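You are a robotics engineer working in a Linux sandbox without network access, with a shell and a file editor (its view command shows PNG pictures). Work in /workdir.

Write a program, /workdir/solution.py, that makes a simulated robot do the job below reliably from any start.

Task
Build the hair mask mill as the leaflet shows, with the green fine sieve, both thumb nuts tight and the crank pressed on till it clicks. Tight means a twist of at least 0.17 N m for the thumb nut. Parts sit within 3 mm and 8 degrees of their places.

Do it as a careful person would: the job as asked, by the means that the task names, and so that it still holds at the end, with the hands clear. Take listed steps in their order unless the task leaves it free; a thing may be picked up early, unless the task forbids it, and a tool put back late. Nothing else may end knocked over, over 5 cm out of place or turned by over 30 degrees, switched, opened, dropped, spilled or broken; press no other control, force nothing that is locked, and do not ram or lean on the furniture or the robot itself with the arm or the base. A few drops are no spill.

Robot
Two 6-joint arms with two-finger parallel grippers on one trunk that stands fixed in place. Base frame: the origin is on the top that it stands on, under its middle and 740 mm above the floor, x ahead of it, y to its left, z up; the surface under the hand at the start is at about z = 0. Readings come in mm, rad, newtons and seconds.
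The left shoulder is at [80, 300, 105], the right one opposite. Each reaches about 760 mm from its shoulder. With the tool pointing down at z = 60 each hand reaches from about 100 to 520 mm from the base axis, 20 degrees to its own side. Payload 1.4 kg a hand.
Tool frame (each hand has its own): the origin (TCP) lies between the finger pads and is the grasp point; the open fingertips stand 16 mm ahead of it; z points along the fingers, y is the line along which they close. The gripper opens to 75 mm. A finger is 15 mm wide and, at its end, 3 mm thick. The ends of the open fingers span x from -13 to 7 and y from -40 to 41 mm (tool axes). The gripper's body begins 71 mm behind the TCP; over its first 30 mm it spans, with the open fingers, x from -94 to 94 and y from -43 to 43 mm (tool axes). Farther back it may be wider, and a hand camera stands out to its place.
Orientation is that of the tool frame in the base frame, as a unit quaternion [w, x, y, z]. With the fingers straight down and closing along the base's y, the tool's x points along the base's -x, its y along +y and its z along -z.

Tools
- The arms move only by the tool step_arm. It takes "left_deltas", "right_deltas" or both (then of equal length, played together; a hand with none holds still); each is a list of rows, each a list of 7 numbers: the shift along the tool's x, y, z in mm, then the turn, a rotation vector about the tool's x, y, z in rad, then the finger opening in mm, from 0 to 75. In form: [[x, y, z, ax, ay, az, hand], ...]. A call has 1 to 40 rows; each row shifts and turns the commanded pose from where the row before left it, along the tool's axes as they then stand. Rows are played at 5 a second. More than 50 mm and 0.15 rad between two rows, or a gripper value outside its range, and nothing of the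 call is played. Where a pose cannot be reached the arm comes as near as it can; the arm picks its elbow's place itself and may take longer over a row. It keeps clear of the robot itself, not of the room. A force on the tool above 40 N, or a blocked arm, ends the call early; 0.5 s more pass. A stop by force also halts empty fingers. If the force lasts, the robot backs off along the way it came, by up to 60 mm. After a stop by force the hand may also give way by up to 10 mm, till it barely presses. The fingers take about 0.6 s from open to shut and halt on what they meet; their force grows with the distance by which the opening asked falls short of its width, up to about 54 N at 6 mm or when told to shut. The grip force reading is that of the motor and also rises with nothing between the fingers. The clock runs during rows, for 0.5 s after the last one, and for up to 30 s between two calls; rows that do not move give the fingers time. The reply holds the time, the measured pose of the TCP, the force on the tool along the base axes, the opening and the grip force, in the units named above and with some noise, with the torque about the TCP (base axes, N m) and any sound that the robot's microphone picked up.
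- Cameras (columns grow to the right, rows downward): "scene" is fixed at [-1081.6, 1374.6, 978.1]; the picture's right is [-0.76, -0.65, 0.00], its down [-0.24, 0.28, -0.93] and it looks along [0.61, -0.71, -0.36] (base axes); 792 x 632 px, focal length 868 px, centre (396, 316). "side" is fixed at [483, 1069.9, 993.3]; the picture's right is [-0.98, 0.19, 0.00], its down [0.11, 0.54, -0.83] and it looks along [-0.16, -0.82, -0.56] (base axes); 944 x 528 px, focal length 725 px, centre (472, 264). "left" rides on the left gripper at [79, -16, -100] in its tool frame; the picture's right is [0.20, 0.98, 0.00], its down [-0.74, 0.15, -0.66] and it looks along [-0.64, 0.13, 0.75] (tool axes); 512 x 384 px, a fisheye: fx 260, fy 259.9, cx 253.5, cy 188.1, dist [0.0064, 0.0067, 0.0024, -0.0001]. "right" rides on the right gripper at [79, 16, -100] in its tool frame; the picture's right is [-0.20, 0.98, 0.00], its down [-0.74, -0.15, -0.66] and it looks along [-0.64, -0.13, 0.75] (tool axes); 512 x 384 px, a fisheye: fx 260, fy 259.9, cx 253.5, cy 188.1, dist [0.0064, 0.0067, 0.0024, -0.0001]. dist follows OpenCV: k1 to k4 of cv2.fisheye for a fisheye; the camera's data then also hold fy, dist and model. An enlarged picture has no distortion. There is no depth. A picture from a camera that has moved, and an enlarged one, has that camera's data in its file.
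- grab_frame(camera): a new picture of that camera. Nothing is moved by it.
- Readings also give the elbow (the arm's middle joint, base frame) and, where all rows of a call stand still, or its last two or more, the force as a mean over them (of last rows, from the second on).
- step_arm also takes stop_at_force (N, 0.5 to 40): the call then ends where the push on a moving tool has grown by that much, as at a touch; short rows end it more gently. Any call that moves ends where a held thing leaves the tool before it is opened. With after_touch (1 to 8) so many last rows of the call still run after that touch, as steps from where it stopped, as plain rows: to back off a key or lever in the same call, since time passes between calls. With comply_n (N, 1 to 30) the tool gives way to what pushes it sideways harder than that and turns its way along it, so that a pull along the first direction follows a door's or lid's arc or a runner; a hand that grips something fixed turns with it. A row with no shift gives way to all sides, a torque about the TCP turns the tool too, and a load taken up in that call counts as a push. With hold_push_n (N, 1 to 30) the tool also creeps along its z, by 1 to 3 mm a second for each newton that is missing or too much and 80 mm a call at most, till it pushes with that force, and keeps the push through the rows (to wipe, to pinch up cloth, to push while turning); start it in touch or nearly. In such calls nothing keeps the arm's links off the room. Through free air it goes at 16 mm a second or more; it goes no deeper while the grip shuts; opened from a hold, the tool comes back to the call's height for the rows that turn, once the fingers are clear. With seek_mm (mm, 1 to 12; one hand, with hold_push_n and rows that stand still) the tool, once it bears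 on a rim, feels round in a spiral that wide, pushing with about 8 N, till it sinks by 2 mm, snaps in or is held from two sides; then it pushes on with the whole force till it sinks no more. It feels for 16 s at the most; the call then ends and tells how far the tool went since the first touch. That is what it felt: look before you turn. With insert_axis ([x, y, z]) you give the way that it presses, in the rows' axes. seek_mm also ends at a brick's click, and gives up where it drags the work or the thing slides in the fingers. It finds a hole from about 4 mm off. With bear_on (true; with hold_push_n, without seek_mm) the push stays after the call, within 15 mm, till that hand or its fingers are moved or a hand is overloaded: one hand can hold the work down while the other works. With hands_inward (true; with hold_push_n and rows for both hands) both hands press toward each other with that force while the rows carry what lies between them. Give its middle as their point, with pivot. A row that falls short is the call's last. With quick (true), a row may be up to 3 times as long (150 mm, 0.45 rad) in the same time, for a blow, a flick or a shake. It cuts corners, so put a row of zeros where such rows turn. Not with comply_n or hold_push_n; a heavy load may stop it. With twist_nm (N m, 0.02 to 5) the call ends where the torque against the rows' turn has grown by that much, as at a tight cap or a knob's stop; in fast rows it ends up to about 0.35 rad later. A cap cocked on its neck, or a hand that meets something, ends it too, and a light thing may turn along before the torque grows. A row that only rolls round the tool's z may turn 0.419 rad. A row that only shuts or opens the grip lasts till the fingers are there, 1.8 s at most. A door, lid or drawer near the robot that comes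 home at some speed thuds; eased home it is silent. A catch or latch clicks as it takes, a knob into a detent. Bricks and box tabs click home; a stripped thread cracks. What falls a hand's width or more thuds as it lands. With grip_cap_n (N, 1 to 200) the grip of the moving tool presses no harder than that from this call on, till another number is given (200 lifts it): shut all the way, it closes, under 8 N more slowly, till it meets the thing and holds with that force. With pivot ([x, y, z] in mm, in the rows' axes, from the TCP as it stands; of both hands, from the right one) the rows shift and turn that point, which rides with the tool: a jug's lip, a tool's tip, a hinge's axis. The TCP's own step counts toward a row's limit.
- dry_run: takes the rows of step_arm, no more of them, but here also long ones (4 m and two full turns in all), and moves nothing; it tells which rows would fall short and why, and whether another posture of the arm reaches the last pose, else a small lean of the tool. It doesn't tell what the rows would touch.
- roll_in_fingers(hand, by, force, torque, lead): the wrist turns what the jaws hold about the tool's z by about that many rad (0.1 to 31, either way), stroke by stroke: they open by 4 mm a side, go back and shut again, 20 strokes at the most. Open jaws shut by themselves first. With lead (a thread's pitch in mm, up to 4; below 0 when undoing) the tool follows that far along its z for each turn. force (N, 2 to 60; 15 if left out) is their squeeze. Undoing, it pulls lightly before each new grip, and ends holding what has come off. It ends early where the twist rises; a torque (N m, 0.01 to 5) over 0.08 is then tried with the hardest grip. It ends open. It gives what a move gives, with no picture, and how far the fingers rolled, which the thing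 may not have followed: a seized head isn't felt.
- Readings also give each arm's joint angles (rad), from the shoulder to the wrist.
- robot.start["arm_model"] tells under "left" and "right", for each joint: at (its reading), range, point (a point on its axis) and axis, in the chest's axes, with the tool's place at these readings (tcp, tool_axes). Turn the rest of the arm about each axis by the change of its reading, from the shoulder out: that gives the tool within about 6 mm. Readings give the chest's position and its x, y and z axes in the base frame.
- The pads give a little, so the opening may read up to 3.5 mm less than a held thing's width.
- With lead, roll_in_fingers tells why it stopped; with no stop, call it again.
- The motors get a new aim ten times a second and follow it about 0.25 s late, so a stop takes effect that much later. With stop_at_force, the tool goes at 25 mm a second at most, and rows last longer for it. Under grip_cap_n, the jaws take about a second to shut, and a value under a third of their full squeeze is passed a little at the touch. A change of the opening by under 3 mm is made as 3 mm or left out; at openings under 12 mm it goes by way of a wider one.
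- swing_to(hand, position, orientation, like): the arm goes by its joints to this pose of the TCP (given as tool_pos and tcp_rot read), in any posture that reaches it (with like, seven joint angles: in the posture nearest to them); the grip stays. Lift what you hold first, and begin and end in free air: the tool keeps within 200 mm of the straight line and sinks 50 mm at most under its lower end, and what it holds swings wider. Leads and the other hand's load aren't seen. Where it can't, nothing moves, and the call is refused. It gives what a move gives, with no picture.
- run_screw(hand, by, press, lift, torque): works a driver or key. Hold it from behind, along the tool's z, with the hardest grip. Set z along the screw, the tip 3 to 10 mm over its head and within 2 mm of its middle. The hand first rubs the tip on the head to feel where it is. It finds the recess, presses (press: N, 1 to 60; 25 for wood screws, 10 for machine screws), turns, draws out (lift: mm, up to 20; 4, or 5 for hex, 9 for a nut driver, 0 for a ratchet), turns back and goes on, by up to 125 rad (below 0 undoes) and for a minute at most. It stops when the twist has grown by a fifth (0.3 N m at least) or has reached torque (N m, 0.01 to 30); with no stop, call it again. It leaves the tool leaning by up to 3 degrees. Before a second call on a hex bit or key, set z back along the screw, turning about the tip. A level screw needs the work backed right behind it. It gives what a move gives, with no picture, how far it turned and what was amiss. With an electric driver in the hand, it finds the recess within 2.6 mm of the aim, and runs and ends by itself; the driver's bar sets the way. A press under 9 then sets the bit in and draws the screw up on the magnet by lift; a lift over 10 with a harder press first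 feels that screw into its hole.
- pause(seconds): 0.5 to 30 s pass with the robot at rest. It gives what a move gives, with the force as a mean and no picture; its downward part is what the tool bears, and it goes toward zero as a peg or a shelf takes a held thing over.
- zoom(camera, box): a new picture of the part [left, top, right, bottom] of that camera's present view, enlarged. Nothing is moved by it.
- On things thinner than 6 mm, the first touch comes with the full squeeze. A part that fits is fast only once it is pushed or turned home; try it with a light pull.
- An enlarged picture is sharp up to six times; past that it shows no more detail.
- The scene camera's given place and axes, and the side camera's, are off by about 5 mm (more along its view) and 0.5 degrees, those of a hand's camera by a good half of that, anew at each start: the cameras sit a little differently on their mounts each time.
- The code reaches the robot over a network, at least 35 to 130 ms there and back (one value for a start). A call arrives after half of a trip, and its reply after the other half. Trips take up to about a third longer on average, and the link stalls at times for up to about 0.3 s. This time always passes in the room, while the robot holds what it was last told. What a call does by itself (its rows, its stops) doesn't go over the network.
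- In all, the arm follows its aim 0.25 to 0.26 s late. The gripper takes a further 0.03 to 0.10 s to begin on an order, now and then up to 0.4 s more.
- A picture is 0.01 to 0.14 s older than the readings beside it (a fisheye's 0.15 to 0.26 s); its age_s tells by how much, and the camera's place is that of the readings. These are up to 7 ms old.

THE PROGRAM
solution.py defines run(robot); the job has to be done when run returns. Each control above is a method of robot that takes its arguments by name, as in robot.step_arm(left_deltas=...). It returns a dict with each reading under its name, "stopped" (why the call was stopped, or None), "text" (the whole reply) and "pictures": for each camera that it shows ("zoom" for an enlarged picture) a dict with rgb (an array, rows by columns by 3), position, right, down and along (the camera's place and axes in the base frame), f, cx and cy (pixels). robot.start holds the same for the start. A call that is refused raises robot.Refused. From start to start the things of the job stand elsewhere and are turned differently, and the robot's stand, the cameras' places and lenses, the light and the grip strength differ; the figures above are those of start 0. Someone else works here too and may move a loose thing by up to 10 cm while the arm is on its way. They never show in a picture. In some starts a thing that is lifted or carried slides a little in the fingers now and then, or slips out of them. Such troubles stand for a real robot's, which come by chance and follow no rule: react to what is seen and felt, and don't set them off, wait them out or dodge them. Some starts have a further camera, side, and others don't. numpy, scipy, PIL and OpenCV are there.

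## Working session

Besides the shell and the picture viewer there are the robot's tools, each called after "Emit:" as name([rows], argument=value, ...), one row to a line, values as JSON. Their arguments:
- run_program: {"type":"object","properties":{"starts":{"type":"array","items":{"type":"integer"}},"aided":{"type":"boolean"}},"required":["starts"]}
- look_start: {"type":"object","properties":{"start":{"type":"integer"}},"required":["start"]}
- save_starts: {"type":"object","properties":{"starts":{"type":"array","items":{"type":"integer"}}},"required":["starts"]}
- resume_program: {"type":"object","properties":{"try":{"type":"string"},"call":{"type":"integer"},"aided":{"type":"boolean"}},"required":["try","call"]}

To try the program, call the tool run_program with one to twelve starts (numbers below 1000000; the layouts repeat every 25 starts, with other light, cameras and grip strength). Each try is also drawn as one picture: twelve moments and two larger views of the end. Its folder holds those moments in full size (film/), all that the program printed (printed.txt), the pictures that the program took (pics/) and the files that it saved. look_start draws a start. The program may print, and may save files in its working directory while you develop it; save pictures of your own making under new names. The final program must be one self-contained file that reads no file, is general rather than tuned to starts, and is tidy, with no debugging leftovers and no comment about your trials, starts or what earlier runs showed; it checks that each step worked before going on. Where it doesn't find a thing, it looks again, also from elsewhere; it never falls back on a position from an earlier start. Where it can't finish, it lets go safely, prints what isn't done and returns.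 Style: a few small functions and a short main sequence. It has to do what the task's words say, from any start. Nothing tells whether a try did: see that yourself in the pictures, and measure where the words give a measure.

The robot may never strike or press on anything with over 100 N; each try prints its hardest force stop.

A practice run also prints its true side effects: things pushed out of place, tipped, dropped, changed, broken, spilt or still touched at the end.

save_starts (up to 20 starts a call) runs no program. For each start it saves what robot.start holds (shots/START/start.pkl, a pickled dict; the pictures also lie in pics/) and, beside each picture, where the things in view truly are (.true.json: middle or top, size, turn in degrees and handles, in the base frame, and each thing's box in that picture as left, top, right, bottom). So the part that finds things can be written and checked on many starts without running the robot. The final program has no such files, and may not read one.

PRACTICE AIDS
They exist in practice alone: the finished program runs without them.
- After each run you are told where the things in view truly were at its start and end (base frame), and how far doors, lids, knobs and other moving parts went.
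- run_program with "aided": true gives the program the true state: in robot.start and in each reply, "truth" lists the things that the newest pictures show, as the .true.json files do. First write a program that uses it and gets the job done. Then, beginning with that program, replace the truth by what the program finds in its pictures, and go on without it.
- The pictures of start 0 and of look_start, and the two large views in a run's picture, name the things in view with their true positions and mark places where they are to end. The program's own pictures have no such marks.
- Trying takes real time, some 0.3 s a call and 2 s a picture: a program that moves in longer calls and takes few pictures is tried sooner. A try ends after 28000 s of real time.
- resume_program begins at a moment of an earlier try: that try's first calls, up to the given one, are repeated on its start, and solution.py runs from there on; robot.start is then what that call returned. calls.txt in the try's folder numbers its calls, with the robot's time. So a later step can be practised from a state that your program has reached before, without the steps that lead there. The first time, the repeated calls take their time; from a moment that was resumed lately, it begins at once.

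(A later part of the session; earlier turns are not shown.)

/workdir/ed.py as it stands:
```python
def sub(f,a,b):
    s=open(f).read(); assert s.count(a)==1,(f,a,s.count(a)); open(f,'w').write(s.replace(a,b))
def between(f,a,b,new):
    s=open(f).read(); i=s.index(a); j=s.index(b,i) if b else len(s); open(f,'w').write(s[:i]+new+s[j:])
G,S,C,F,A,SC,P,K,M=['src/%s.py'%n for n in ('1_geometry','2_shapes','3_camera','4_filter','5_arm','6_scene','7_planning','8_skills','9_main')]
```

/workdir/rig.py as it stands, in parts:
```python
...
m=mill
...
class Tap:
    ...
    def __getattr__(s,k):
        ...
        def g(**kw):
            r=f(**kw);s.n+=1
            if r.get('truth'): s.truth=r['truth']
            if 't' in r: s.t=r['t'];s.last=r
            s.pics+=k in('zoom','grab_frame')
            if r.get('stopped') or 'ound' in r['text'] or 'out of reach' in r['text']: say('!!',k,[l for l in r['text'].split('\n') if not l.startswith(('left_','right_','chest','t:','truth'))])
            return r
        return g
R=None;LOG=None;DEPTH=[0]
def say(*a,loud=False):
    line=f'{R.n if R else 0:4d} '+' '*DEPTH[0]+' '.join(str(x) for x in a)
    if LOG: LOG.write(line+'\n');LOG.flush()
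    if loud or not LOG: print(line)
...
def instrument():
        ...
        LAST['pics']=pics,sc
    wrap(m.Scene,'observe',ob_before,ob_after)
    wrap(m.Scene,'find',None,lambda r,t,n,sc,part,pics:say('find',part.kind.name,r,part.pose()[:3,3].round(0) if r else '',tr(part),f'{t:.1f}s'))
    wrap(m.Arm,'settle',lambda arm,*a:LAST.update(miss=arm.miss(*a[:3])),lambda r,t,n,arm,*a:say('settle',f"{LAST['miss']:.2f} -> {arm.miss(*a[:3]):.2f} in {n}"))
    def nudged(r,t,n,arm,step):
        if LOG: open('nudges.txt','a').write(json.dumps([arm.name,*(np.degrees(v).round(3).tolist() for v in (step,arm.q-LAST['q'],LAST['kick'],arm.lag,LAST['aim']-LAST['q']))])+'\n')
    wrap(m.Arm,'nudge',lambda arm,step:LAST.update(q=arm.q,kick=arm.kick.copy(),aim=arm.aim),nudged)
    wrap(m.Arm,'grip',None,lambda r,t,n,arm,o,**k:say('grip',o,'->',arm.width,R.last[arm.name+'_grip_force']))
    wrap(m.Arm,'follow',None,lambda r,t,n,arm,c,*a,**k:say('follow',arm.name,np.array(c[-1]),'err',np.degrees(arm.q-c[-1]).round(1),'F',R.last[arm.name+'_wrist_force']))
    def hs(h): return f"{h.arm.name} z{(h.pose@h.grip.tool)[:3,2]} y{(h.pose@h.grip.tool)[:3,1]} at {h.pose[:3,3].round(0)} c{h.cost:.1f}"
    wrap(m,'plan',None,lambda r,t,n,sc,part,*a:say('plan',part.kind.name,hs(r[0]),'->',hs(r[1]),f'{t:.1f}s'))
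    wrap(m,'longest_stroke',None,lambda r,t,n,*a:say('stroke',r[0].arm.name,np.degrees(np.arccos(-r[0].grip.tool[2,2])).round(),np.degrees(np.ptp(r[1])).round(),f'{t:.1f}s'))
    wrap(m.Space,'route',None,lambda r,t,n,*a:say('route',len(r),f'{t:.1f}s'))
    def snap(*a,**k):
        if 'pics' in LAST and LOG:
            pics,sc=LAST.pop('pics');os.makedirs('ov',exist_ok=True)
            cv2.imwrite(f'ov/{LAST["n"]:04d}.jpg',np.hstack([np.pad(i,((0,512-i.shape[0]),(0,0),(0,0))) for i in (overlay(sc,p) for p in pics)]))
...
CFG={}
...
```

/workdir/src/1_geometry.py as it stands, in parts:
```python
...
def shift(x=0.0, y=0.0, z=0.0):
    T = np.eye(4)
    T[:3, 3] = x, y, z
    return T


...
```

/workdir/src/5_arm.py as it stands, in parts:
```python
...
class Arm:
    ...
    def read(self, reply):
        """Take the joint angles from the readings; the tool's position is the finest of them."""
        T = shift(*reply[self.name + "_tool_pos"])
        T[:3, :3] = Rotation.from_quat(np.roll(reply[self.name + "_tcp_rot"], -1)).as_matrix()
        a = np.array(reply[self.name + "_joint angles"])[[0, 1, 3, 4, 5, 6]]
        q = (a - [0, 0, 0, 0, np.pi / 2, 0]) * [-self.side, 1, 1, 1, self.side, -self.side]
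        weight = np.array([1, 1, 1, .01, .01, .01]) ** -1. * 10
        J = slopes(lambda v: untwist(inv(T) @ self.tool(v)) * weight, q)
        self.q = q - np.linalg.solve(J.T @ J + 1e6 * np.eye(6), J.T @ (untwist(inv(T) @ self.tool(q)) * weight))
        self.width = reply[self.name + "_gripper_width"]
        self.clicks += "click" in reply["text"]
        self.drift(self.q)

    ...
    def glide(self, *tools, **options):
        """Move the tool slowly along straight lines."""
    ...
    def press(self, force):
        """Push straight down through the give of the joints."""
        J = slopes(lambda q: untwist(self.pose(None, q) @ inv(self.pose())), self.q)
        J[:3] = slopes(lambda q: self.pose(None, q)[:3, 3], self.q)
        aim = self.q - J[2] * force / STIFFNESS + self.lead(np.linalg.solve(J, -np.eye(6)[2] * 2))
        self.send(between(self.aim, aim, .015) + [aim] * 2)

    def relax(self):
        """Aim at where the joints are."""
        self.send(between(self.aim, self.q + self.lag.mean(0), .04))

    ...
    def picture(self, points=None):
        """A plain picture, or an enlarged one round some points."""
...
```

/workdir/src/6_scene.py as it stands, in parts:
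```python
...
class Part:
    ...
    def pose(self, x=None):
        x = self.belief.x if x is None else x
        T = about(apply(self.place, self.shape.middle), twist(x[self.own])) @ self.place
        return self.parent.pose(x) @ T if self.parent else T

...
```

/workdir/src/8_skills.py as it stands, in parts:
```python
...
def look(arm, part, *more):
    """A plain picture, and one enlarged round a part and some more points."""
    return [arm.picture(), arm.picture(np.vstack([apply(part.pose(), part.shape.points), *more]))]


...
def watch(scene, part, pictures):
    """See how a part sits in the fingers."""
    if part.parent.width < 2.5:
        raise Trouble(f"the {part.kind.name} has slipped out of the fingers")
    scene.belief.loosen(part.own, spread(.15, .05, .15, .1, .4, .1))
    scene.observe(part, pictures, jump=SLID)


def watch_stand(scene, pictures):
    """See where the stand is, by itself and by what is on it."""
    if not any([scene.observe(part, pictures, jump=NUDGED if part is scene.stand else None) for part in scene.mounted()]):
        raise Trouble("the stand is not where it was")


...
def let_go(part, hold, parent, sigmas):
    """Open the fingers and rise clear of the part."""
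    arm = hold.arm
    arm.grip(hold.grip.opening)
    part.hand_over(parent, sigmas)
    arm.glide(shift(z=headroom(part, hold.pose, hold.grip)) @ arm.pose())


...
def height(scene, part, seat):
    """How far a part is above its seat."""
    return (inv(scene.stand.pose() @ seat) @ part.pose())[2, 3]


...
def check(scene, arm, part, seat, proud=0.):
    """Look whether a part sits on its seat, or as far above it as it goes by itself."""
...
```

```bash
cd /workdir; tail -45 runs/023_start22/log.txt; ls runs/023_start22/ck; tail -5 runs/023_start22/calls.txt
cat > exp.py <<'E'
import rig
from rig import m,say
import numpy as np
def main(scene,part,hold):
    arm=hold.arm;R=rig.R
    def rep(tag):
        L=R.last
        say(tag,'F',L[arm.name+'_wrist_force'],'T',L[arm.name+'_torque'],'pos',L[arm.name+'_tool_pos'],'w',arm.width,'clicks',arm.clicks)
        pics=m.look(arm,part);m.watch(scene,part,pics);m.watch_stand(scene,pics);m.height(scene,part,hold.seat)
    rep('start')
    arm.glide(m.shift(z=-m.height(scene,part,hold.seat))@arm.pose(),speed=.03,learn=False)
    rep('lowered')
    for f in (5,10,15,20,25,30):
        arm.press(f);rep(f'press {f}')
        if arm.clicks or abs(R.last[arm.name+'_wrist_force'][2])>33: break
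    say(R.last['text'])
    arm.relax();rep('relaxed')
    m.let_go(part,hold,scene.stand,m.NUDGED)
    m.check(scene,arm,part,hold.seat)
E
echo '{"from":[["023_start22",647,"lower_home"]],"keep":0}' > cfg.json
```

```text
 608    obs spacer ring True [0.48] move [-0.  0.  0.] [0. 0. 0.] 0.0s
 624    settle 2.20 -> 0.63 in 16
 626    obs crank True [0.57] move [ 0.  0. -0.] [-0.  -0.   0.1] 0.1s
 626    obs stand True [0.47, 0.48] move [-0.2 -0.1 -0.5] [ 0. -0. -0.] 1.3s
 626    obs cup True [0.49] move [-0.2  0.1  0.1] [-0.   0.  -0.3] 0.1s
 626    obs hopper True [0.5] move [ 0.1  0.5 -0.1] [ 0.  -0.1 -0.2] 0.1s
 626    obs fine sieve False [0.32] move [0. 0. 0.] [0. 0. 0.] 0.1s
 626    obs paddle True [0.33] move [ 0.  -0.  -0.1] [-0.  0. -0.] 0.1s
 626    obs bridge bar True [0.6] move [-0.2 -0.   0.1] [-0.1  0.  -0.1] 0.1s
 626    obs thumb nut True [0.66] move [0.  0.  0.2] [-0.  0.  0.] 0.0s
 626    obs thumb nut True [0.72] move [-0.   0.1 -0.1] [ 0. -0. -0.] 0.0s
 626    obs spacer ring True [0.47] move [0. 0. 0.] [ 0. -0. -0.] 0.0s
 642    settle 0.87 -> 0.60 in 16
 644    obs crank True [0.55] move [ 0.  0. -0.] [0.  0.  0.1] 0.1s
 644    obs stand True [0.49] move [-0.  -0.2 -0.3] [-0. -0. -0.] 0.2s
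 644    obs cup True [0.51] move [-0.2  0.1  0.1] [ 0.  -0.  -0.2] 0.1s
 644    obs hopper True [0.5] move [ 0.   0.4 -0. ] [ 0.  -0.1 -0.2] 0.1s
 644    obs fine sieve False [0.3] move [0. 0. 0.] [0. 0. 0.] 0.1s
 644    obs paddle False [0.32] move [0. 0. 0.] [0. 0. 0.] 0.1s
 644    obs bridge bar True [0.59] move [-0.1 -0.   0.1] [-0.  0. -0.] 0.1s
 644    obs thumb nut True [0.69] move [ 0.  -0.   0.1] [0. 0. 0.] 0.0s
 644    obs thumb nut True [0.7] move [-0.   0.1 -0.1] [-0. -0.  0.] 0.0s
 644    obs spacer ring True [0.5] move [ 0.  0. -0.] [-0.  0. -0.] 0.0s
 644    rel crank [ 0.9 -1.4 17.3 -1.  -0.1 -2.4] true [229.0, -122.0, 176.0] y-93.0 t1
 645    follow right [ 0.8  -0.08  1.73  1.31  0.2  -0.68] err [ 0.1 -0.2 -0.1 -0.1  0.1 -0.1] F [-2.1, -0.8, -0.8]
 647    obs crank True [0.57] move [ 0.  0. -0.] [-0.   0.1  0. ] 0.1s
 647    obs stand True [0.55] move [ 0.1 -0.3 -0.4] [-0.  -0.1  0. ] 0.2s
 647    obs cup True [0.59] move [-0.2  0.1  0.2] [-0.   0.   0.2] 0.1s
 647    obs hopper True [0.53] move [ 0.  -0.1  0.1] [ 0. -0. -0.] 0.1s
 647    obs fine sieve False [0.28] move [0. 0. 0.] [0. 0. 0.] 0.1s
 647    obs paddle False [0.29] move [0. 0. 0.] [0. 0. 0.] 0.0s
 647    obs bridge bar True [0.53] move [ 0.   0.  -0.1] [ 0. -0.  0.] 0.1s
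 647    obs thumb nut True [0.7] move [-0.  -0.   0.1] [-0.   0.  -0.2] 0.0s
 647    obs thumb nut True [0.64] move [-0. -0.  0.] [ 0. -0.  0.] 0.0s
 647    obs spacer ring True [0.57] move [-0. -0.  0.] [0. 0. 0.] 0.0s
 647    rel crank [-1.7  0.4  6.6 -2.7 -1.7 -2.3] true [231.0, -119.0, 166.0] y-93.0 t3
 647  LOWER_HOME crank true [231.0, -119.0, 166.0] y-93.0 t3
 647   rel crank [-1.7  0.4  6.6 -2.7 -1.7 -2.3] true [231.0, -119.0, 166.0] y-93.0 t3
 648   follow right [ 0.8  -0.08  1.76  1.28  0.2  -0.68] err [ 0.  -0.5 -0.1 -0.1 -0.   0. ] F [2.9, 3.0, 3.9]
 650   grip 36.8 -> 36.4 0.0
 651   follow right [ 0.8  -0.05  1.52  1.47  0.2  -0.68] err [ 0.  -0.1  0.1 -0.1 -0.   0. ] F [-4.4, -2.7, -5.4]
 653   obs stand True [0.5, 0.5] move [-0.4  0.9 -0.7] [0.2 0.1 0.2] 1.2s
 653   obs crank True [0.37, 0.55] move [ 0.  -1.   1.2] [-1.1  5.6 -0.7] 0.3s
 653   rel crank [-2.4 -0.   1.7 -1.1  5.6 -0.7] true [231.0, -120.0, 159.0] y-91.0 t7
 653 calls 653 pics 128 t 1058 wall 1677 cpu 51
0240_thread.pkl
0251_lower_home.pkl
0256_tighten.pkl
0376_mount7.pkl
0376_pick.pkl
0388_fit_on.pkl
0392_thread.pkl
0412_lower_home.pkl
0417_tighten.pkl
0537_mount8.pkl
0537_pick.pkl
0550_fit_on.pkl
0554_thread.pkl
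0563_lower_home.pkl
0569_mount9.pkl
0569_pick.pkl
0582_set_down.pkl
0589_pick.pkl
0602_fit_on.pkl
0606_thread.pkl
0647_lower_home.pkl
649 1054.6 s step_arm
650 1055.7 s step_arm
651 1058.3 s step_arm
652 1058.4 s grab_frame
653 1058.5 s zoom
```

Emit:
resume_program(try="023_start22", call=647, aided=true)

```text
start 22: the program ran to its end; ended at 1079 s after 31 calls; force stops 0; side effects: none; picture: runs/024_start22/film.png
truly, at the start (base frame, mm): catch cup middle [215.0, -436.0, 29.0], turned 176.0 degrees; mill hopper middle [291.0, -298.0, 23.0], turned -15.0 degrees; fine sieve middle [55.0, -477.0, 13.0], turned 107.0 degrees; mill paddle middle [80.0, -174.0, 36.0], turned 162.0 degrees; bridge bar middle [338.0, 66.0, 5.0], turned 147.0 degrees; spacer ring middle [382.0, -408.0, 5.0], turned -160.0 degrees; thumb nut middle [327.0, -61.0, 7.0], turned 177.0 degrees; thumb nut middle [216.0, 41.0, 7.0], turned -21.0 degrees; crank middle [105.0, 43.0, 10.0], turned 103.0 degrees; red comb row middle [311.0, 297.0, 21.0], turned -90.0 degrees; yellow comb row middle [311.0, 261.0, 21.0], turned -90.0 degrees; blue comb row middle [311.0, 333.0, 21.0], turned -90.0 degrees; leaflet middle [533.0, -222.0, 133.0], turned -90.0 degrees; leaflet middle [533.0, 368.0, 133.0], turned -90.0 degrees; green comb row middle [311.0, 369.0, 21.0], turned -90.0 degrees; thumb screw middle [296.0, 198.0, 16.0], turned -90.0 degrees
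truly, at the end (base frame, mm): catch cup middle [231.0, -102.0, 43.0], turned -72.0 degrees; mill hopper middle [230.0, -102.0, 97.0], turned 90.0 degrees; fine sieve middle [231.0, -102.0, 90.0], turned -76.0 degrees; mill paddle middle [234.0, -99.0, 116.0], turned 143.0 degrees; bridge bar middle [232.0, -101.0, 125.0], turned 90.0 degrees; spacer ring middle [231.0, -102.0, 134.0], turned -89.0 degrees; thumb nut middle [230.0, -162.0, 137.0], turned 121.0 degrees; thumb nut middle [231.0, -42.0, 137.0], turned -27.0 degrees; crank middle [230.0, -119.0, 159.0], turned -95.0 degrees; mill stand middle [231.0, -102.0, 70.0], turned -90.0 degrees; coarse sieve middle [166.0, -252.0, 13.0], turned -90.0 degrees; leaflet middle [533.0, -222.0, 133.0], turned -90.0 degrees; brush back middle [191.0, 312.0, 16.0], turned -90.0 degrees; thumb screw middle [296.0, 198.0, 16.0], turned -90.0 degrees; red comb row middle [311.0, 297.0, 21.0], turned -90.0 degrees; blue comb row middle [311.0, 333.0, 21.0], turned -90.0 degrees
 678 calls 678 pics 20 t 1079 wall 126 cpu 14
```

```bash
cd /workdir; grep -v "obs " runs/024_start22/log.txt | cut -c1-260
```

```text
   0 resumed ['stopped', 'text', 't', 'left_tool_pos', 'left_tcp_rot', 'left_wrist_force', 'left_torque', 'left_gripper_width', 'left_grip_force', 'left_joint angles', 'left_elbow', 'right_tool_pos', 'right_tcp_rot', 'right_wrist_force', 'right_torque', 'right
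 647 start F [-2.4, 0.6, -0.1] T [-0.03, -0.01, -0.05] pos [236.5, -109.8, 164.8] w 19.4 clicks 0
 649 rel crank [-1.7  0.3  6.6 -2.8 -1.6 -2.3] true [231.0, -119.0, 166.0] y-93.0 t3
 649 rel crank [-1.7  0.3  6.6 -2.8 -1.6 -2.3] true [231.0, -119.0, 166.0] y-93.0 t3
 650 follow right [ 0.8  -0.08  1.76  1.28  0.2  -0.68] err [ 0.  -0.3 -0.1 -0.1 -0.1  0.1] F [3.5, 4.4, 4.5]
 650 lowered F [3.5, 4.4, 4.5] T [-0.05, 0.11, 0.0] pos [236.5, -109.4, 159.7] w 19.4 clicks 0
 652 rel crank [-1.8  0.4  1.6 -2.5 -1.4 -2.2] true [232.0, -119.0, 161.0] y-93.0 t2
 653 press 5 F [0.8, 2.9, 7.8] T [-0.07, 0.04, 0.02] pos [236.9, -108.9, 159.1] w 19.4 clicks 0
 655 rel crank [-2.4  1.1  1.2 -2.4 -1.2 -2.2] true [232.0, -118.0, 160.0] y-93.0 t2
 656 press 10 F [1.7, 2.0, 14.0] T [0.02, -0.01, -0.03] pos [237.3, -109.1, 158.4] w 19.4 clicks 0
 658 rel crank [-2.5  1.1  0.8 -2.5 -1.3 -2.1] true [232.0, -118.0, 160.0] y-93.0 t2
 659 press 15 F [-0.6, 1.6, 18.6] T [0.02, -0.03, -0.03] pos [237.3, -109.2, 157.0] w 19.4 clicks 0
 661 rel crank [-2.5  0.8 -0.1 -2.6 -1.3 -2. ] true [232.0, -118.0, 159.0] y-93.0 t2
 662 press 20 F [-2.2, 1.6, 22.4] T [0.09, -0.05, 0.02] pos [237.3, -109.5, 156.0] w 19.4 clicks 0
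 664 rel crank [-2.6  1.  -0.2 -2.4 -1.1 -2. ] true [232.0, -118.0, 159.0] y-93.0 t2
 665 press 25 F [-0.4, 0.6, 25.6] T [0.13, -0.07, 0.02] pos [236.9, -110.0, 152.5] w 19.4 clicks 0
 667 rel crank [ 1.6  1.3 -3.6 -2.6 -1.8 -1.6] true [232.0, -118.0, 159.0] y-93.0 t2
 668 press 30 F [-0.2, 0.8, 33.0] T [0.17, -0.13, 0.03] pos [237.0, -110.0, 152.0] w 19.4 clicks 0
 670 rel crank [ 1.5  1.3 -4.1 -2.6 -1.7 -1.7] true [232.0, -118.0, 159.0] y-93.0 t1
 670 t: 1069.8
left_tool_pos: [230.5, 300.2, 368.1]
left_tcp_rot: [0.475, -0.001, 0.88, 0.0]
left_wrist_force: [-0.3, -1.2, 0.3]
left_mean force: [0.28, -0.2, -0.87]
left_torque: [-0.09, -0.04, 0.0]
left_gripper_width: 37.7
left_grip_force: 0.2
left_joint angles: [0.0, -0.623, 0.0, 1.396, 1.379, 1.573, 0.003]
left_elbow: [-73.8, 299.9, 318.9]
right_tool_pos: [237.0, -110.0, 152.0]
right_tcp_rot: [0.086, -0.674, 0.726, 0.104]
right_wrist_force: [-0.2, 0.8, 33.0]
right_mean force: [-0.32, 1.17, 32.46]
right_torque: [0.17, -0.13, 0.03]
right_gripper_width: 19.4
right_grip_force: 30.8
right_joint angles: [0.798, -0.084, 0.0, 1.78, 1.26, 1.372, -0.679]
right_elbow: [59.0, -301.1, 368.0]
right joints allow a turn about the tool's z of: [2.967, -1.396]
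chest position: [-0.1, -0.2, 104.9]
chest axes: [[1.0, 0.0, 0.0003], [0.0, 1.0, -0.0001], [-0.0003, 0.0001, 1.0]]
 671 relaxed F [-2.7, -1.4, 1.5] T [0.09, -0.06, -0.02] pos [237.2, -108.6, 157.8] w 19.4 clicks 0
 673 rel crank [ 0.4  1.2  1.3 -2.1 -0.5 -1.7] true [232.0, -118.0, 159.0] y-93.0 t1
 675 grip 36.8 -> 36.4 0.0
 676 follow right [ 0.79 -0.06  1.53  1.45  0.21 -0.68] err [ 0.  -0.   0.2 -0.1 -0.   0.1] F [-5.3, -3.6, -5.2]
 678 rel crank [ 1.1  1.5 -0.7  0.1 -0.7 -4.7] true [230.0, -119.0, 159.0] y-95.0 t0
 678 calls 678 pics 20 t 1079 wall 126 cpu 14
```

View /workdir/runs/024_start22/film.png

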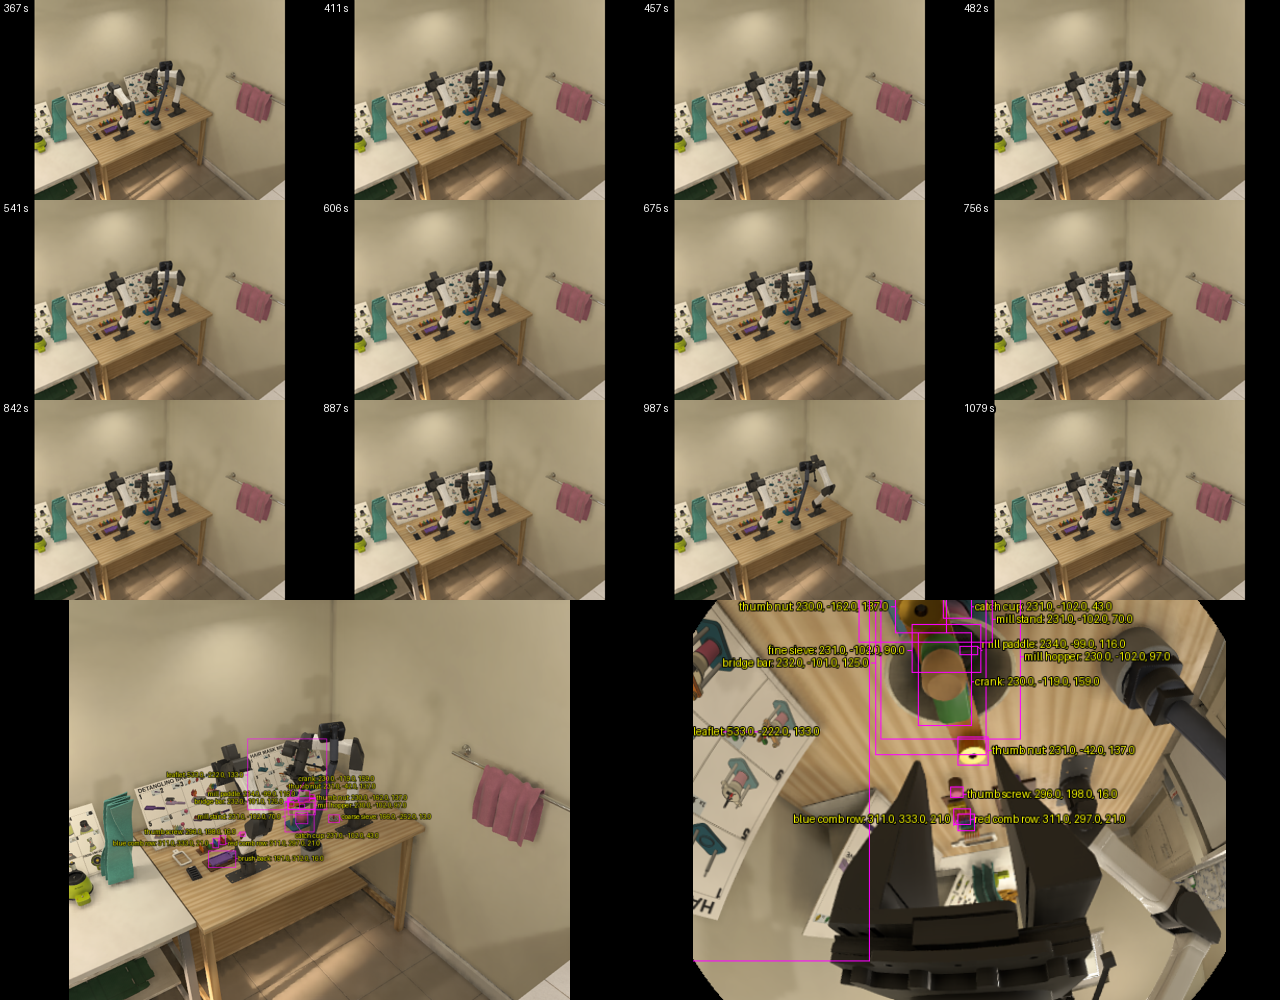

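```bash
cd /workdir; cat > /tmp/e.py <<'E'
from ed import *
sub('rig.py',"""            if r.get('stopped') or 'ound' in r['text'] or 'out of reach' in r['text']: say('!!',k,[l for l in r['text'].split('\\n') if not l.startswith(('left_','right_','chest','t:','truth'))])
""","""            odd=[l[:200] for l in r['text'].split('\\n') if not l.startswith(('left_','right_','chest','t:','truth','left joints','right joints'))]
            if odd and (k not in('zoom','grab_frame') or CFG.get('all')): say('!!',k,odd,[key for key in r if not key.startswith(('left','right','chest')) and key not in('t','text','stopped','pictures','truth')])
""")
E
PYTHONPATH=. python /tmp/e.py; ls runs/024_start22; grep -n "crank true\|CRANK\|PICK crank" runs/023_start22/log.txt | head; echo '{"from":[["023_start22",647,"lower_home"]],"keep":0,"all":1}' > cfg.json
cat > exp.py <<'E'
import rig
from rig import m,say
import numpy as np
def main(scene,part,hold):
    arm=hold.arm;R=rig.R
    def rep(tag):
        L=R.last
        say(tag,'F',L[arm.name+'_wrist_force'],'T',L[arm.name+'_torque'],'pos',L[arm.name+'_tool_pos'],'w',arm.width,'clicks',arm.clicks)
        arm.picture();say([t for t in R.truth if t['name']=='crank'])
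    rep('start')
    arm.glide(m.shift(z=-m.height(scene,part,hold.seat))@arm.pose(),speed=.03,learn=False)
    rep('lowered')
    for f in (5,10,13,16,20,25,30,34):
        arm.press(f);rep(f'press {f}')
    arm.relax();rep('relaxed')
    for f in (-3,-6):
        arm.press(f);rep(f'pull {f}')
    arm.relax();rep('relaxed')
    m.let_go(part,hold,scene.stand,m.NUDGED)
    m.check(scene,arm,part,hold.seat)
E
```

```text
calls.txt
film
film.png
log.txt
ov
pics
printed.txt
solution.py
554: 569  PICK crank true [105.0, 43.0, 10.0] y103.0 t90
569: 582  SET_DOWN crank true [104.0, 43.0, 31.0] y103.0 t90
577: 589  PICK crank true [142.0, 78.0, 19.0] y-86.0 t0
592: 602  FIT_ON crank true [141.0, 75.0, 30.0] y-86.0 t1
606: 606   THREAD crank true [231.0, -121.0, 178.0] y-90.0 t1
652: 647  LOWER_HOME crank true [231.0, -119.0, 166.0] y-93.0 t3
```

Emit:
resume_program(try="023_start22", call=647, aided=true)

```text
start 22: the program ran to its end; ended at 1075 s after 32 calls; force stops 0; side effects: none; picture: runs/025_start22/film.png
truly, at the start (base frame, mm): catch cup middle [215.0, -436.0, 29.0], turned 176.0 degrees; mill hopper middle [291.0, -298.0, 23.0], turned -15.0 degrees; fine sieve middle [55.0, -477.0, 13.0], turned 107.0 degrees; mill paddle middle [80.0, -174.0, 36.0], turned 162.0 degrees; bridge bar middle [338.0, 66.0, 5.0], turned 147.0 degrees; spacer ring middle [382.0, -408.0, 5.0], turned -160.0 degrees; thumb nut middle [327.0, -61.0, 7.0], turned 177.0 degrees; thumb nut middle [216.0, 41.0, 7.0], turned -21.0 degrees; crank middle [105.0, 43.0, 10.0], turned 103.0 degrees; red comb row middle [311.0, 297.0, 21.0], turned -90.0 degrees; yellow comb row middle [311.0, 261.0, 21.0], turned -90.0 degrees; blue comb row middle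 [311.0, 333.0, 21.0], turned -90.0 degrees; leaflet middle [533.0, -222.0, 133.0], turned -90.0 degrees; leaflet middle [533.0, 368.0, 133.0], turned -90.0 degrees; green comb row middle [311.0, 369.0, 21.0], turned -90.0 degrees; thumb screw middle [296.0, 198.0, 16.0], turned -90.0 degrees
truly, at the end (base frame, mm): catch cup middle [231.0, -102.0, 43.0], turned -72.0 degrees; mill hopper middle [230.0, -102.0, 97.0], turned 90.0 degrees; fine sieve middle [231.0, -102.0, 90.0], turned -76.0 degrees; mill paddle middle [234.0, -99.0, 116.0], turned 145.0 degrees; bridge bar middle [232.0, -101.0, 125.0], turned 90.0 degrees; spacer ring middle [231.0, -102.0, 134.0], turned -90.0 degrees; thumb nut middle [230.0, -162.0, 137.0], turned 121.0 degrees; thumb nut middle [231.0, -42.0, 137.0], turned -27.0 degrees; crank middle [231.0, -118.0, 159.0], turned -93.0 degrees; mill stand middle [231.0, -102.0, 70.0], turned -90.0 degrees; coarse sieve middle [166.0, -252.0, 13.0], turned -90.0 degrees; leaflet middle [533.0, -222.0, 133.0], turned -90.0 degrees; brush back middle [191.0, 312.0, 16.0], turned -90.0 degrees; thumb screw middle [296.0, 198.0, 16.0], turned -90.0 degrees; red comb row middle [311.0, 297.0, 21.0], turned -90.0 degrees; blue comb row middle [311.0, 333.0, 21.0], turned -90.0 degrees
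 679 calls 679 pics 16 t 1074 wall 94 cpu 2
```

```bash
cd /workdir; grep -v "obs " runs/025_start22/log.txt | cut -c1-300
```

```text
   0 resumed ['stopped', 'text', 't', 'left_tool_pos', 'left_tcp_rot', 'left_wrist_force', 'left_torque', 'left_gripper_width', 'left_grip_force', 'left_joint angles', 'left_elbow', 'right_tool_pos', 'right_tcp_rot', 'right_wrist_force', 'right_torque', 'right_gripper_width', 'right_grip_force', 'ri
 647 start F [-2.0, -0.4, 0.1] T [-0.03, -0.02, -0.07] pos [236.3, -109.8, 164.8] w 19.4 clicks 0
 648 !! grab_frame ['taken'] ['taken']
 648 [{'name': 'crank', 'centre': [231.0, -119.0, 166.0], 'size': [56.0, 20.0, 38.0], 'yaw': -93.0, 'tilt': 3, 'foot_top_z': [146.0, 186.0]}]
 648 rel crank [-1.7  0.4  6.6 -2.7 -1.7 -2.3] true [231.0, -119.0, 166.0] y-93.0 t3
 649 follow right [ 0.8  -0.08  1.76  1.28  0.2  -0.68] err [ 0.1 -0.3 -0.  -0.1 -0.   0.1] F [4.1, 3.7, 3.7]
 649 lowered F [4.1, 3.7, 3.7] T [-0.06, 0.1, -0.04] pos [236.2, -109.4, 159.6] w 19.4 clicks 0
 650 !! grab_frame ['taken'] ['taken']
 650 [{'name': 'crank', 'centre': [232.0, -119.0, 161.0], 'size': [56.0, 20.0, 38.0], 'yaw': -93.0, 'tilt': 2, 'foot_top_z': [141.0, 181.0]}]
 651 press 5 F [1.8, 3.4, 9.1] T [-0.06, 0.06, -0.01] pos [237.0, -109.2, 159.0] w 19.4 clicks 0
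 652 !! grab_frame ['taken'] ['taken']
 652 [{'name': 'crank', 'centre': [232.0, -118.0, 160.0], 'size': [56.0, 20.0, 38.0], 'yaw': -93.0, 'tilt': 2, 'foot_top_z': [140.0, 180.0]}]
 653 press 10 F [0.9, 2.4, 13.7] T [0.02, -0.01, -0.01] pos [237.1, -109.3, 158.4] w 19.4 clicks 0
 654 !! grab_frame ['taken'] ['taken']
 654 [{'name': 'crank', 'centre': [232.0, -118.0, 160.0], 'size': [56.0, 20.0, 38.0], 'yaw': -93.0, 'tilt': 2, 'foot_top_z': [140.0, 180.0]}]
 655  !! step_arm ['heard: snap'] ['heard']
 655 press 13 F [0.0, 0.6, 14.2] T [0.05, -0.02, -0.03] pos [237.4, -109.4, 157.5] w 19.4 clicks 0
 656 !! grab_frame ['taken'] ['taken']
 656 [{'name': 'crank', 'centre': [232.0, -118.0, 159.0], 'size': [56.0, 20.0, 38.0], 'yaw': -93.0, 'tilt': 2, 'foot_top_z': [139.0, 179.0]}]
 657 press 16 F [0.0, 1.6, 19.2] T [-0.01, 0.01, -0.01] pos [237.5, -109.5, 157.2] w 19.4 clicks 0
 658 !! grab_frame ['taken'] ['taken']
 658 [{'name': 'crank', 'centre': [232.0, -118.0, 159.0], 'size': [56.0, 20.0, 38.0], 'yaw': -93.0, 'tilt': 2, 'foot_top_z': [139.0, 179.0]}]
 659 press 20 F [-2.0, -0.4, 21.8] T [0.08, -0.03, -0.05] pos [237.3, -109.7, 156.3] w 19.4 clicks 0
 660 !! grab_frame ['taken'] ['taken']
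 660 [{'name': 'crank', 'centre': [232.0, -118.0, 159.0], 'size': [56.0, 20.0, 38.0], 'yaw': -93.0, 'tilt': 2, 'foot_top_z': [139.0, 178.0]}]
 661 press 25 F [0.6, 0.5, 25.1] T [0.12, -0.13, 0.04] pos [236.8, -110.1, 152.6] w 19.4 clicks 0
 662 !! grab_frame ['taken'] ['taken']
 662 [{'name': 'crank', 'centre': [232.0, -118.0, 159.0], 'size': [56.0, 20.0, 38.0], 'yaw': -93.0, 'tilt': 1, 'foot_top_z': [139.0, 178.0]}]
 663 press 30 F [0.3, 1.3, 32.7] T [0.18, -0.1, 0.04] pos [236.9, -110.1, 152.1] w 19.4 clicks 0
 664 !! grab_frame ['taken'] ['taken']
 664 [{'name': 'crank', 'centre': [232.0, -118.0, 159.0], 'size': [56.0, 20.0, 38.0], 'yaw': -93.0, 'tilt': 1, 'foot_top_z': [139.0, 178.0]}]
 665 press 34 F [0.8, 1.3, 37.6] T [0.2, -0.12, 0.04] pos [236.6, -110.1, 151.9] w 19.4 clicks 0
 666 !! grab_frame ['taken'] ['taken']
 666 [{'name': 'crank', 'centre': [232.0, -118.0, 159.0], 'size': [56.0, 20.0, 38.0], 'yaw': -93.0, 'tilt': 1, 'foot_top_z': [139.0, 178.0]}]
 667 relaxed F [-1.1, -1.7, 3.3] T [0.11, -0.12, -0.01] pos [236.7, -108.9, 157.9] w 19.4 clicks 0
 668 !! grab_frame ['taken'] ['taken']
 668 [{'name': 'crank', 'centre': [232.0, -118.0, 159.0], 'size': [56.0, 20.0, 38.0], 'yaw': -93.0, 'tilt': 1, 'foot_top_z': [140.0, 178.0]}]
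 669 pull -3 F [0.1, 0.8, 1.5] T [-0.05, 0.0, -0.01] pos [236.7, -108.8, 158.3] w 19.4 clicks 0
 670 !! grab_frame ['taken'] ['taken']
 670 [{'name': 'crank', 'centre': [232.0, -118.0, 159.0], 'size': [56.0, 20.0, 38.0], 'yaw': -93.0, 'tilt': 1, 'foot_top_z': [140.0, 178.0]}]
 671 pull -6 F [0.3, 1.0, -0.4] T [-0.1, -0.01, -0.03] pos [236.6, -109.1, 159.0] w 19.4 clicks 0
 672 !! grab_frame ['taken'] ['taken']
 672 [{'name': 'crank', 'centre': [232.0, -119.0, 160.0], 'size': [56.0, 20.0, 38.0], 'yaw': -93.0, 'tilt': 1, 'foot_top_z': [141.0, 179.0]}]
 673 relaxed F [-1.6, 0.9, -1.1] T [0.0, -0.05, 0.02] pos [236.6, -109.2, 158.9] w 19.4 clicks 0
 674 !! grab_frame ['taken'] ['taken']
 674 [{'name': 'crank', 'centre': [232.0, -119.0, 160.0], 'size': [56.0, 20.0, 38.0], 'yaw': -93.0, 'tilt': 1, 'foot_top_z': [141.0, 179.0]}]
 676 grip 36.8 -> 36.4 0.0
 677 follow right [ 0.79 -0.07  1.55  1.44  0.21 -0.68] err [ 0.  -0.1  0.2 -0.2 -0.   0.1] F [-3.4, -3.2, -5.1]
 678  !! grab_frame ['taken'] ['taken']
 679  !! zoom ['3.36 times; it has an f, cx and cy of its own'] ['3.36 times; it has an f, cx and cy of its own']
 679 rel crank [-1.8  0.3  0.2 -0.  -0.2 -1.4] true [231.0, -118.0, 159.0] y-93.0 t0
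 679 calls 679 pics 16 t 1074 wall 94 cpu 2
```

```bash
cd /workdir
grep -h "rel paddle\|MOUNT\|paddle true" runs/017_start22/log.txt runs/018_start22/log.txt runs/023_start22/log.txt | cut -c1-200; sed -n 285,320p runs/023_start22/calls.txt; grep -v "obs " runs/023_start22/log.txt | sed -n 28,60p | cut -c1-200
```

```text
  38 MOUNT cup t=94 cpu=18
  68 MOUNT hopper t=144 cpu=22
 103 MOUNT fine sieve t=186 cpu=26
 136 MOUNT paddle t=234 cpu=33
 136  PICK paddle true [80.0, -174.0, 36.0] y162.0 t0
 142  PICK paddle true [80.0, -174.0, 36.0] y162.0 t0
 155  FIT_ON paddle true [80.0, -172.0, 47.0] y162.0 t1
 159   THREAD paddle true [232.0, -101.0, 135.0] y147.0 t2
 169    rel paddle [-0.4  0.3 27.6  0.1  0.2 -0.7] true [232.0, -101.0, 144.0] y147.0 t0
 172    rel paddle [-0.5  0.5 16.7  1.3 -0.5 -0.8] true [233.0, -102.0, 133.0] y147.0 t2
 172  LOWER_HOME paddle true [233.0, -102.0, 133.0] y147.0 t2
 172   rel paddle [-0.5  0.5 16.7  1.3 -0.5 -0.8] true [233.0, -102.0, 133.0] y147.0 t2
 178   rel paddle [-0.4  1.   0.2  0.1 -0.  -0.8] true [232.0, -100.0, 116.0] y146.0 t0
 178 MOUNT bridge bar t=293 cpu=42
 223 MOUNT thumb nut t=341 cpu=9
 376 MOUNT thumb nut t=625 cpu=13
 537 MOUNT spacer ring t=906 cpu=32
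 569 MOUNT crank t=946 cpu=38
285 441.1 s zoom
286 442.5 s step_arm
287 444.0 s step_arm
288 449.6 s step_arm
289 450.6 s step_arm
290 451.5 s step_arm
291 457.3 s step_arm
292 457.3 s grab_frame
293 457.4 s zoom
294 458.7 s step_arm
295 460.3 s step_arm
296 465.9 s step_arm
297 466.8 s step_arm
298 468.0 s step_arm
299 473.7 s step_arm
300 473.8 s grab_frame
301 473.8 s zoom
302 475.2 s step_arm
303 476.8 s step_arm
304 482.4 s step_arm
305 483.4 s step_arm
306 484.5 s step_arm
307 490.3 s step_arm
308 490.3 s grab_frame
309 490.4 s zoom
310 492.1 s step_arm
311 493.7 s step_arm
312 499.2 s step_arm
313 500.2 s step_arm
314 501.4 s step_arm
315 507.1 s step_arm
316 507.2 s grab_frame
317 507.2 s zoom
318 508.8 s step_arm
319 510.3 s step_arm
320 515.9 s step_arm
 275  follow right [ 0.73 -0.17  1.84  1.47  0.14 -1.41] err [-0.2  0.3 -0.  -0.5 -0.3 -0.1] F [-1.7, -1.8, -3.0]
 277  rel thumb nut [ 0.3 -0.1  5.4  0.2  0.2  0. ] true [231.0, -162.0, 142.0] y165.0 t0
 279  grip 0 -> 21.8 21.2
 280  follow right [ 0.63 -0.17  1.84  1.47 -0.2   1.41] err [-0.5 -0.2  0.4 -0.6  0.5 -1.4] F [1.3, 3.0, 3.6]
 282  grip 33 -> 32.8 0.1
 283  follow right [ 0.73 -0.17  1.84  1.47  0.14 -1.41] err [-0.4  0.5  0.  -0.4 -0.2 -0.3] F [-2.4, -2.9, -3.6]
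 285  rel thumb nut [ 0.3 -0.1  4.9  0.2  0.2  0. ] true [231.0, -162.0, 142.0] y-1.0 t0
 287  grip 0 -> 22.1 20.8
 288  follow right [ 0.62 -0.17  1.84  1.46 -0.2   1.41] err [-0.4 -0.   0.3 -0.4  0.6 -1. ] F [0.9, 1.8, 2.2]
 290  grip 33 -> 33.2 0.1
 291  follow right [ 0.73 -0.17  1.84  1.47  0.14 -1.4 ] err [-0.6 -0.1  0.  -0.8 -0.1 -0.3] F [-0.4, -1.7, -3.0]
 293  rel thumb nut [ 0.3 -0.1  4.5  0.3  0.1  0. ] true [231.0, -162.0, 141.0] y-169.0 t0
 295  grip 0 -> 21.9 20.5
 296  follow right [ 0.62 -0.17  1.85  1.46 -0.2   1.41] err [-0.6 -0.1  0.1 -0.4  1.  -1.6] F [-1.0, 1.6, 4.5]
 298  grip 33 -> 32.8 0.2
 299  follow right [ 0.73 -0.17  1.84  1.47  0.14 -1.4 ] err [-0.5  0.1  0.1 -0.7 -0.2 -0.4] F [-1.9, -2.9, -4.0]
 301  rel thumb nut [ 0.2 -0.1  4.1  0.3  0.1  0. ] true [231.0, -162.0, 141.0] y28.0 t0
 303  grip 0 -> 22.1 20.1
 304  follow right [ 0.62 -0.17  1.85  1.46 -0.2   1.41] err [-0.4 -0.1  0.3 -0.5  0.8 -1.2] F [1.1, 2.0, 3.0]
 306  grip 33 -> 33.2 0.0
 307  follow right [ 0.73 -0.17  1.84  1.46  0.14 -1.4 ] err [-0.7  0.7  0.1 -0.9 -0.2 -0.4] F [-2.4, -2.7, -3.2]
 309  rel thumb nut [ 0.2 -0.1  3.7  0.3  0.1  0. ] true [231.0, -162.0, 140.0] y-140.0 t0
 311  grip 0 -> 21.9 20.2
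 312  follow right [ 0.62 -0.17  1.85  1.46 -0.2   1.41] err [-0.7  0.3  0.6 -0.7  1.3 -1.6] F [0.6, 3.2, 2.5]
 314  grip 33 -> 33.0 0.1
 315  follow right [ 0.73 -0.17  1.85  1.46  0.14 -1.4 ] err [-0.9  0.2  0.2 -1.1 -0.1 -0.6] F [0.6, -0.4, -1.6]
 317  rel thumb nut [ 0.2 -0.1  3.2  0.3  0.  -0. ] true [231.0, -162.0, 140.0] y57.0 t0
 319  grip 0 -> 22.3 21.2
 320  follow right [ 0.62 -0.17  1.85  1.46 -0.2   1.41] err [-0.6  0.1  0.3 -0.4  1.6 -1.5] F [1.3, 3.5, 3.9]
 322  grip 33 -> 33.2 0.1
 323  follow right [ 0.73 -0.17  1.85  1.46  0.14 -1.4 ] err [-1.   0.3  0.1 -0.8 -0.1 -0.5] F [-1.9, -1.3, -4.4]
 325  rel thumb nut [ 0.2 -0.1  2.7  0.3 -0.   0. ] true [231.0, -162.0, 139.0] y-111.0 t0
 327  grip 0 -> 22.3 20.9
```

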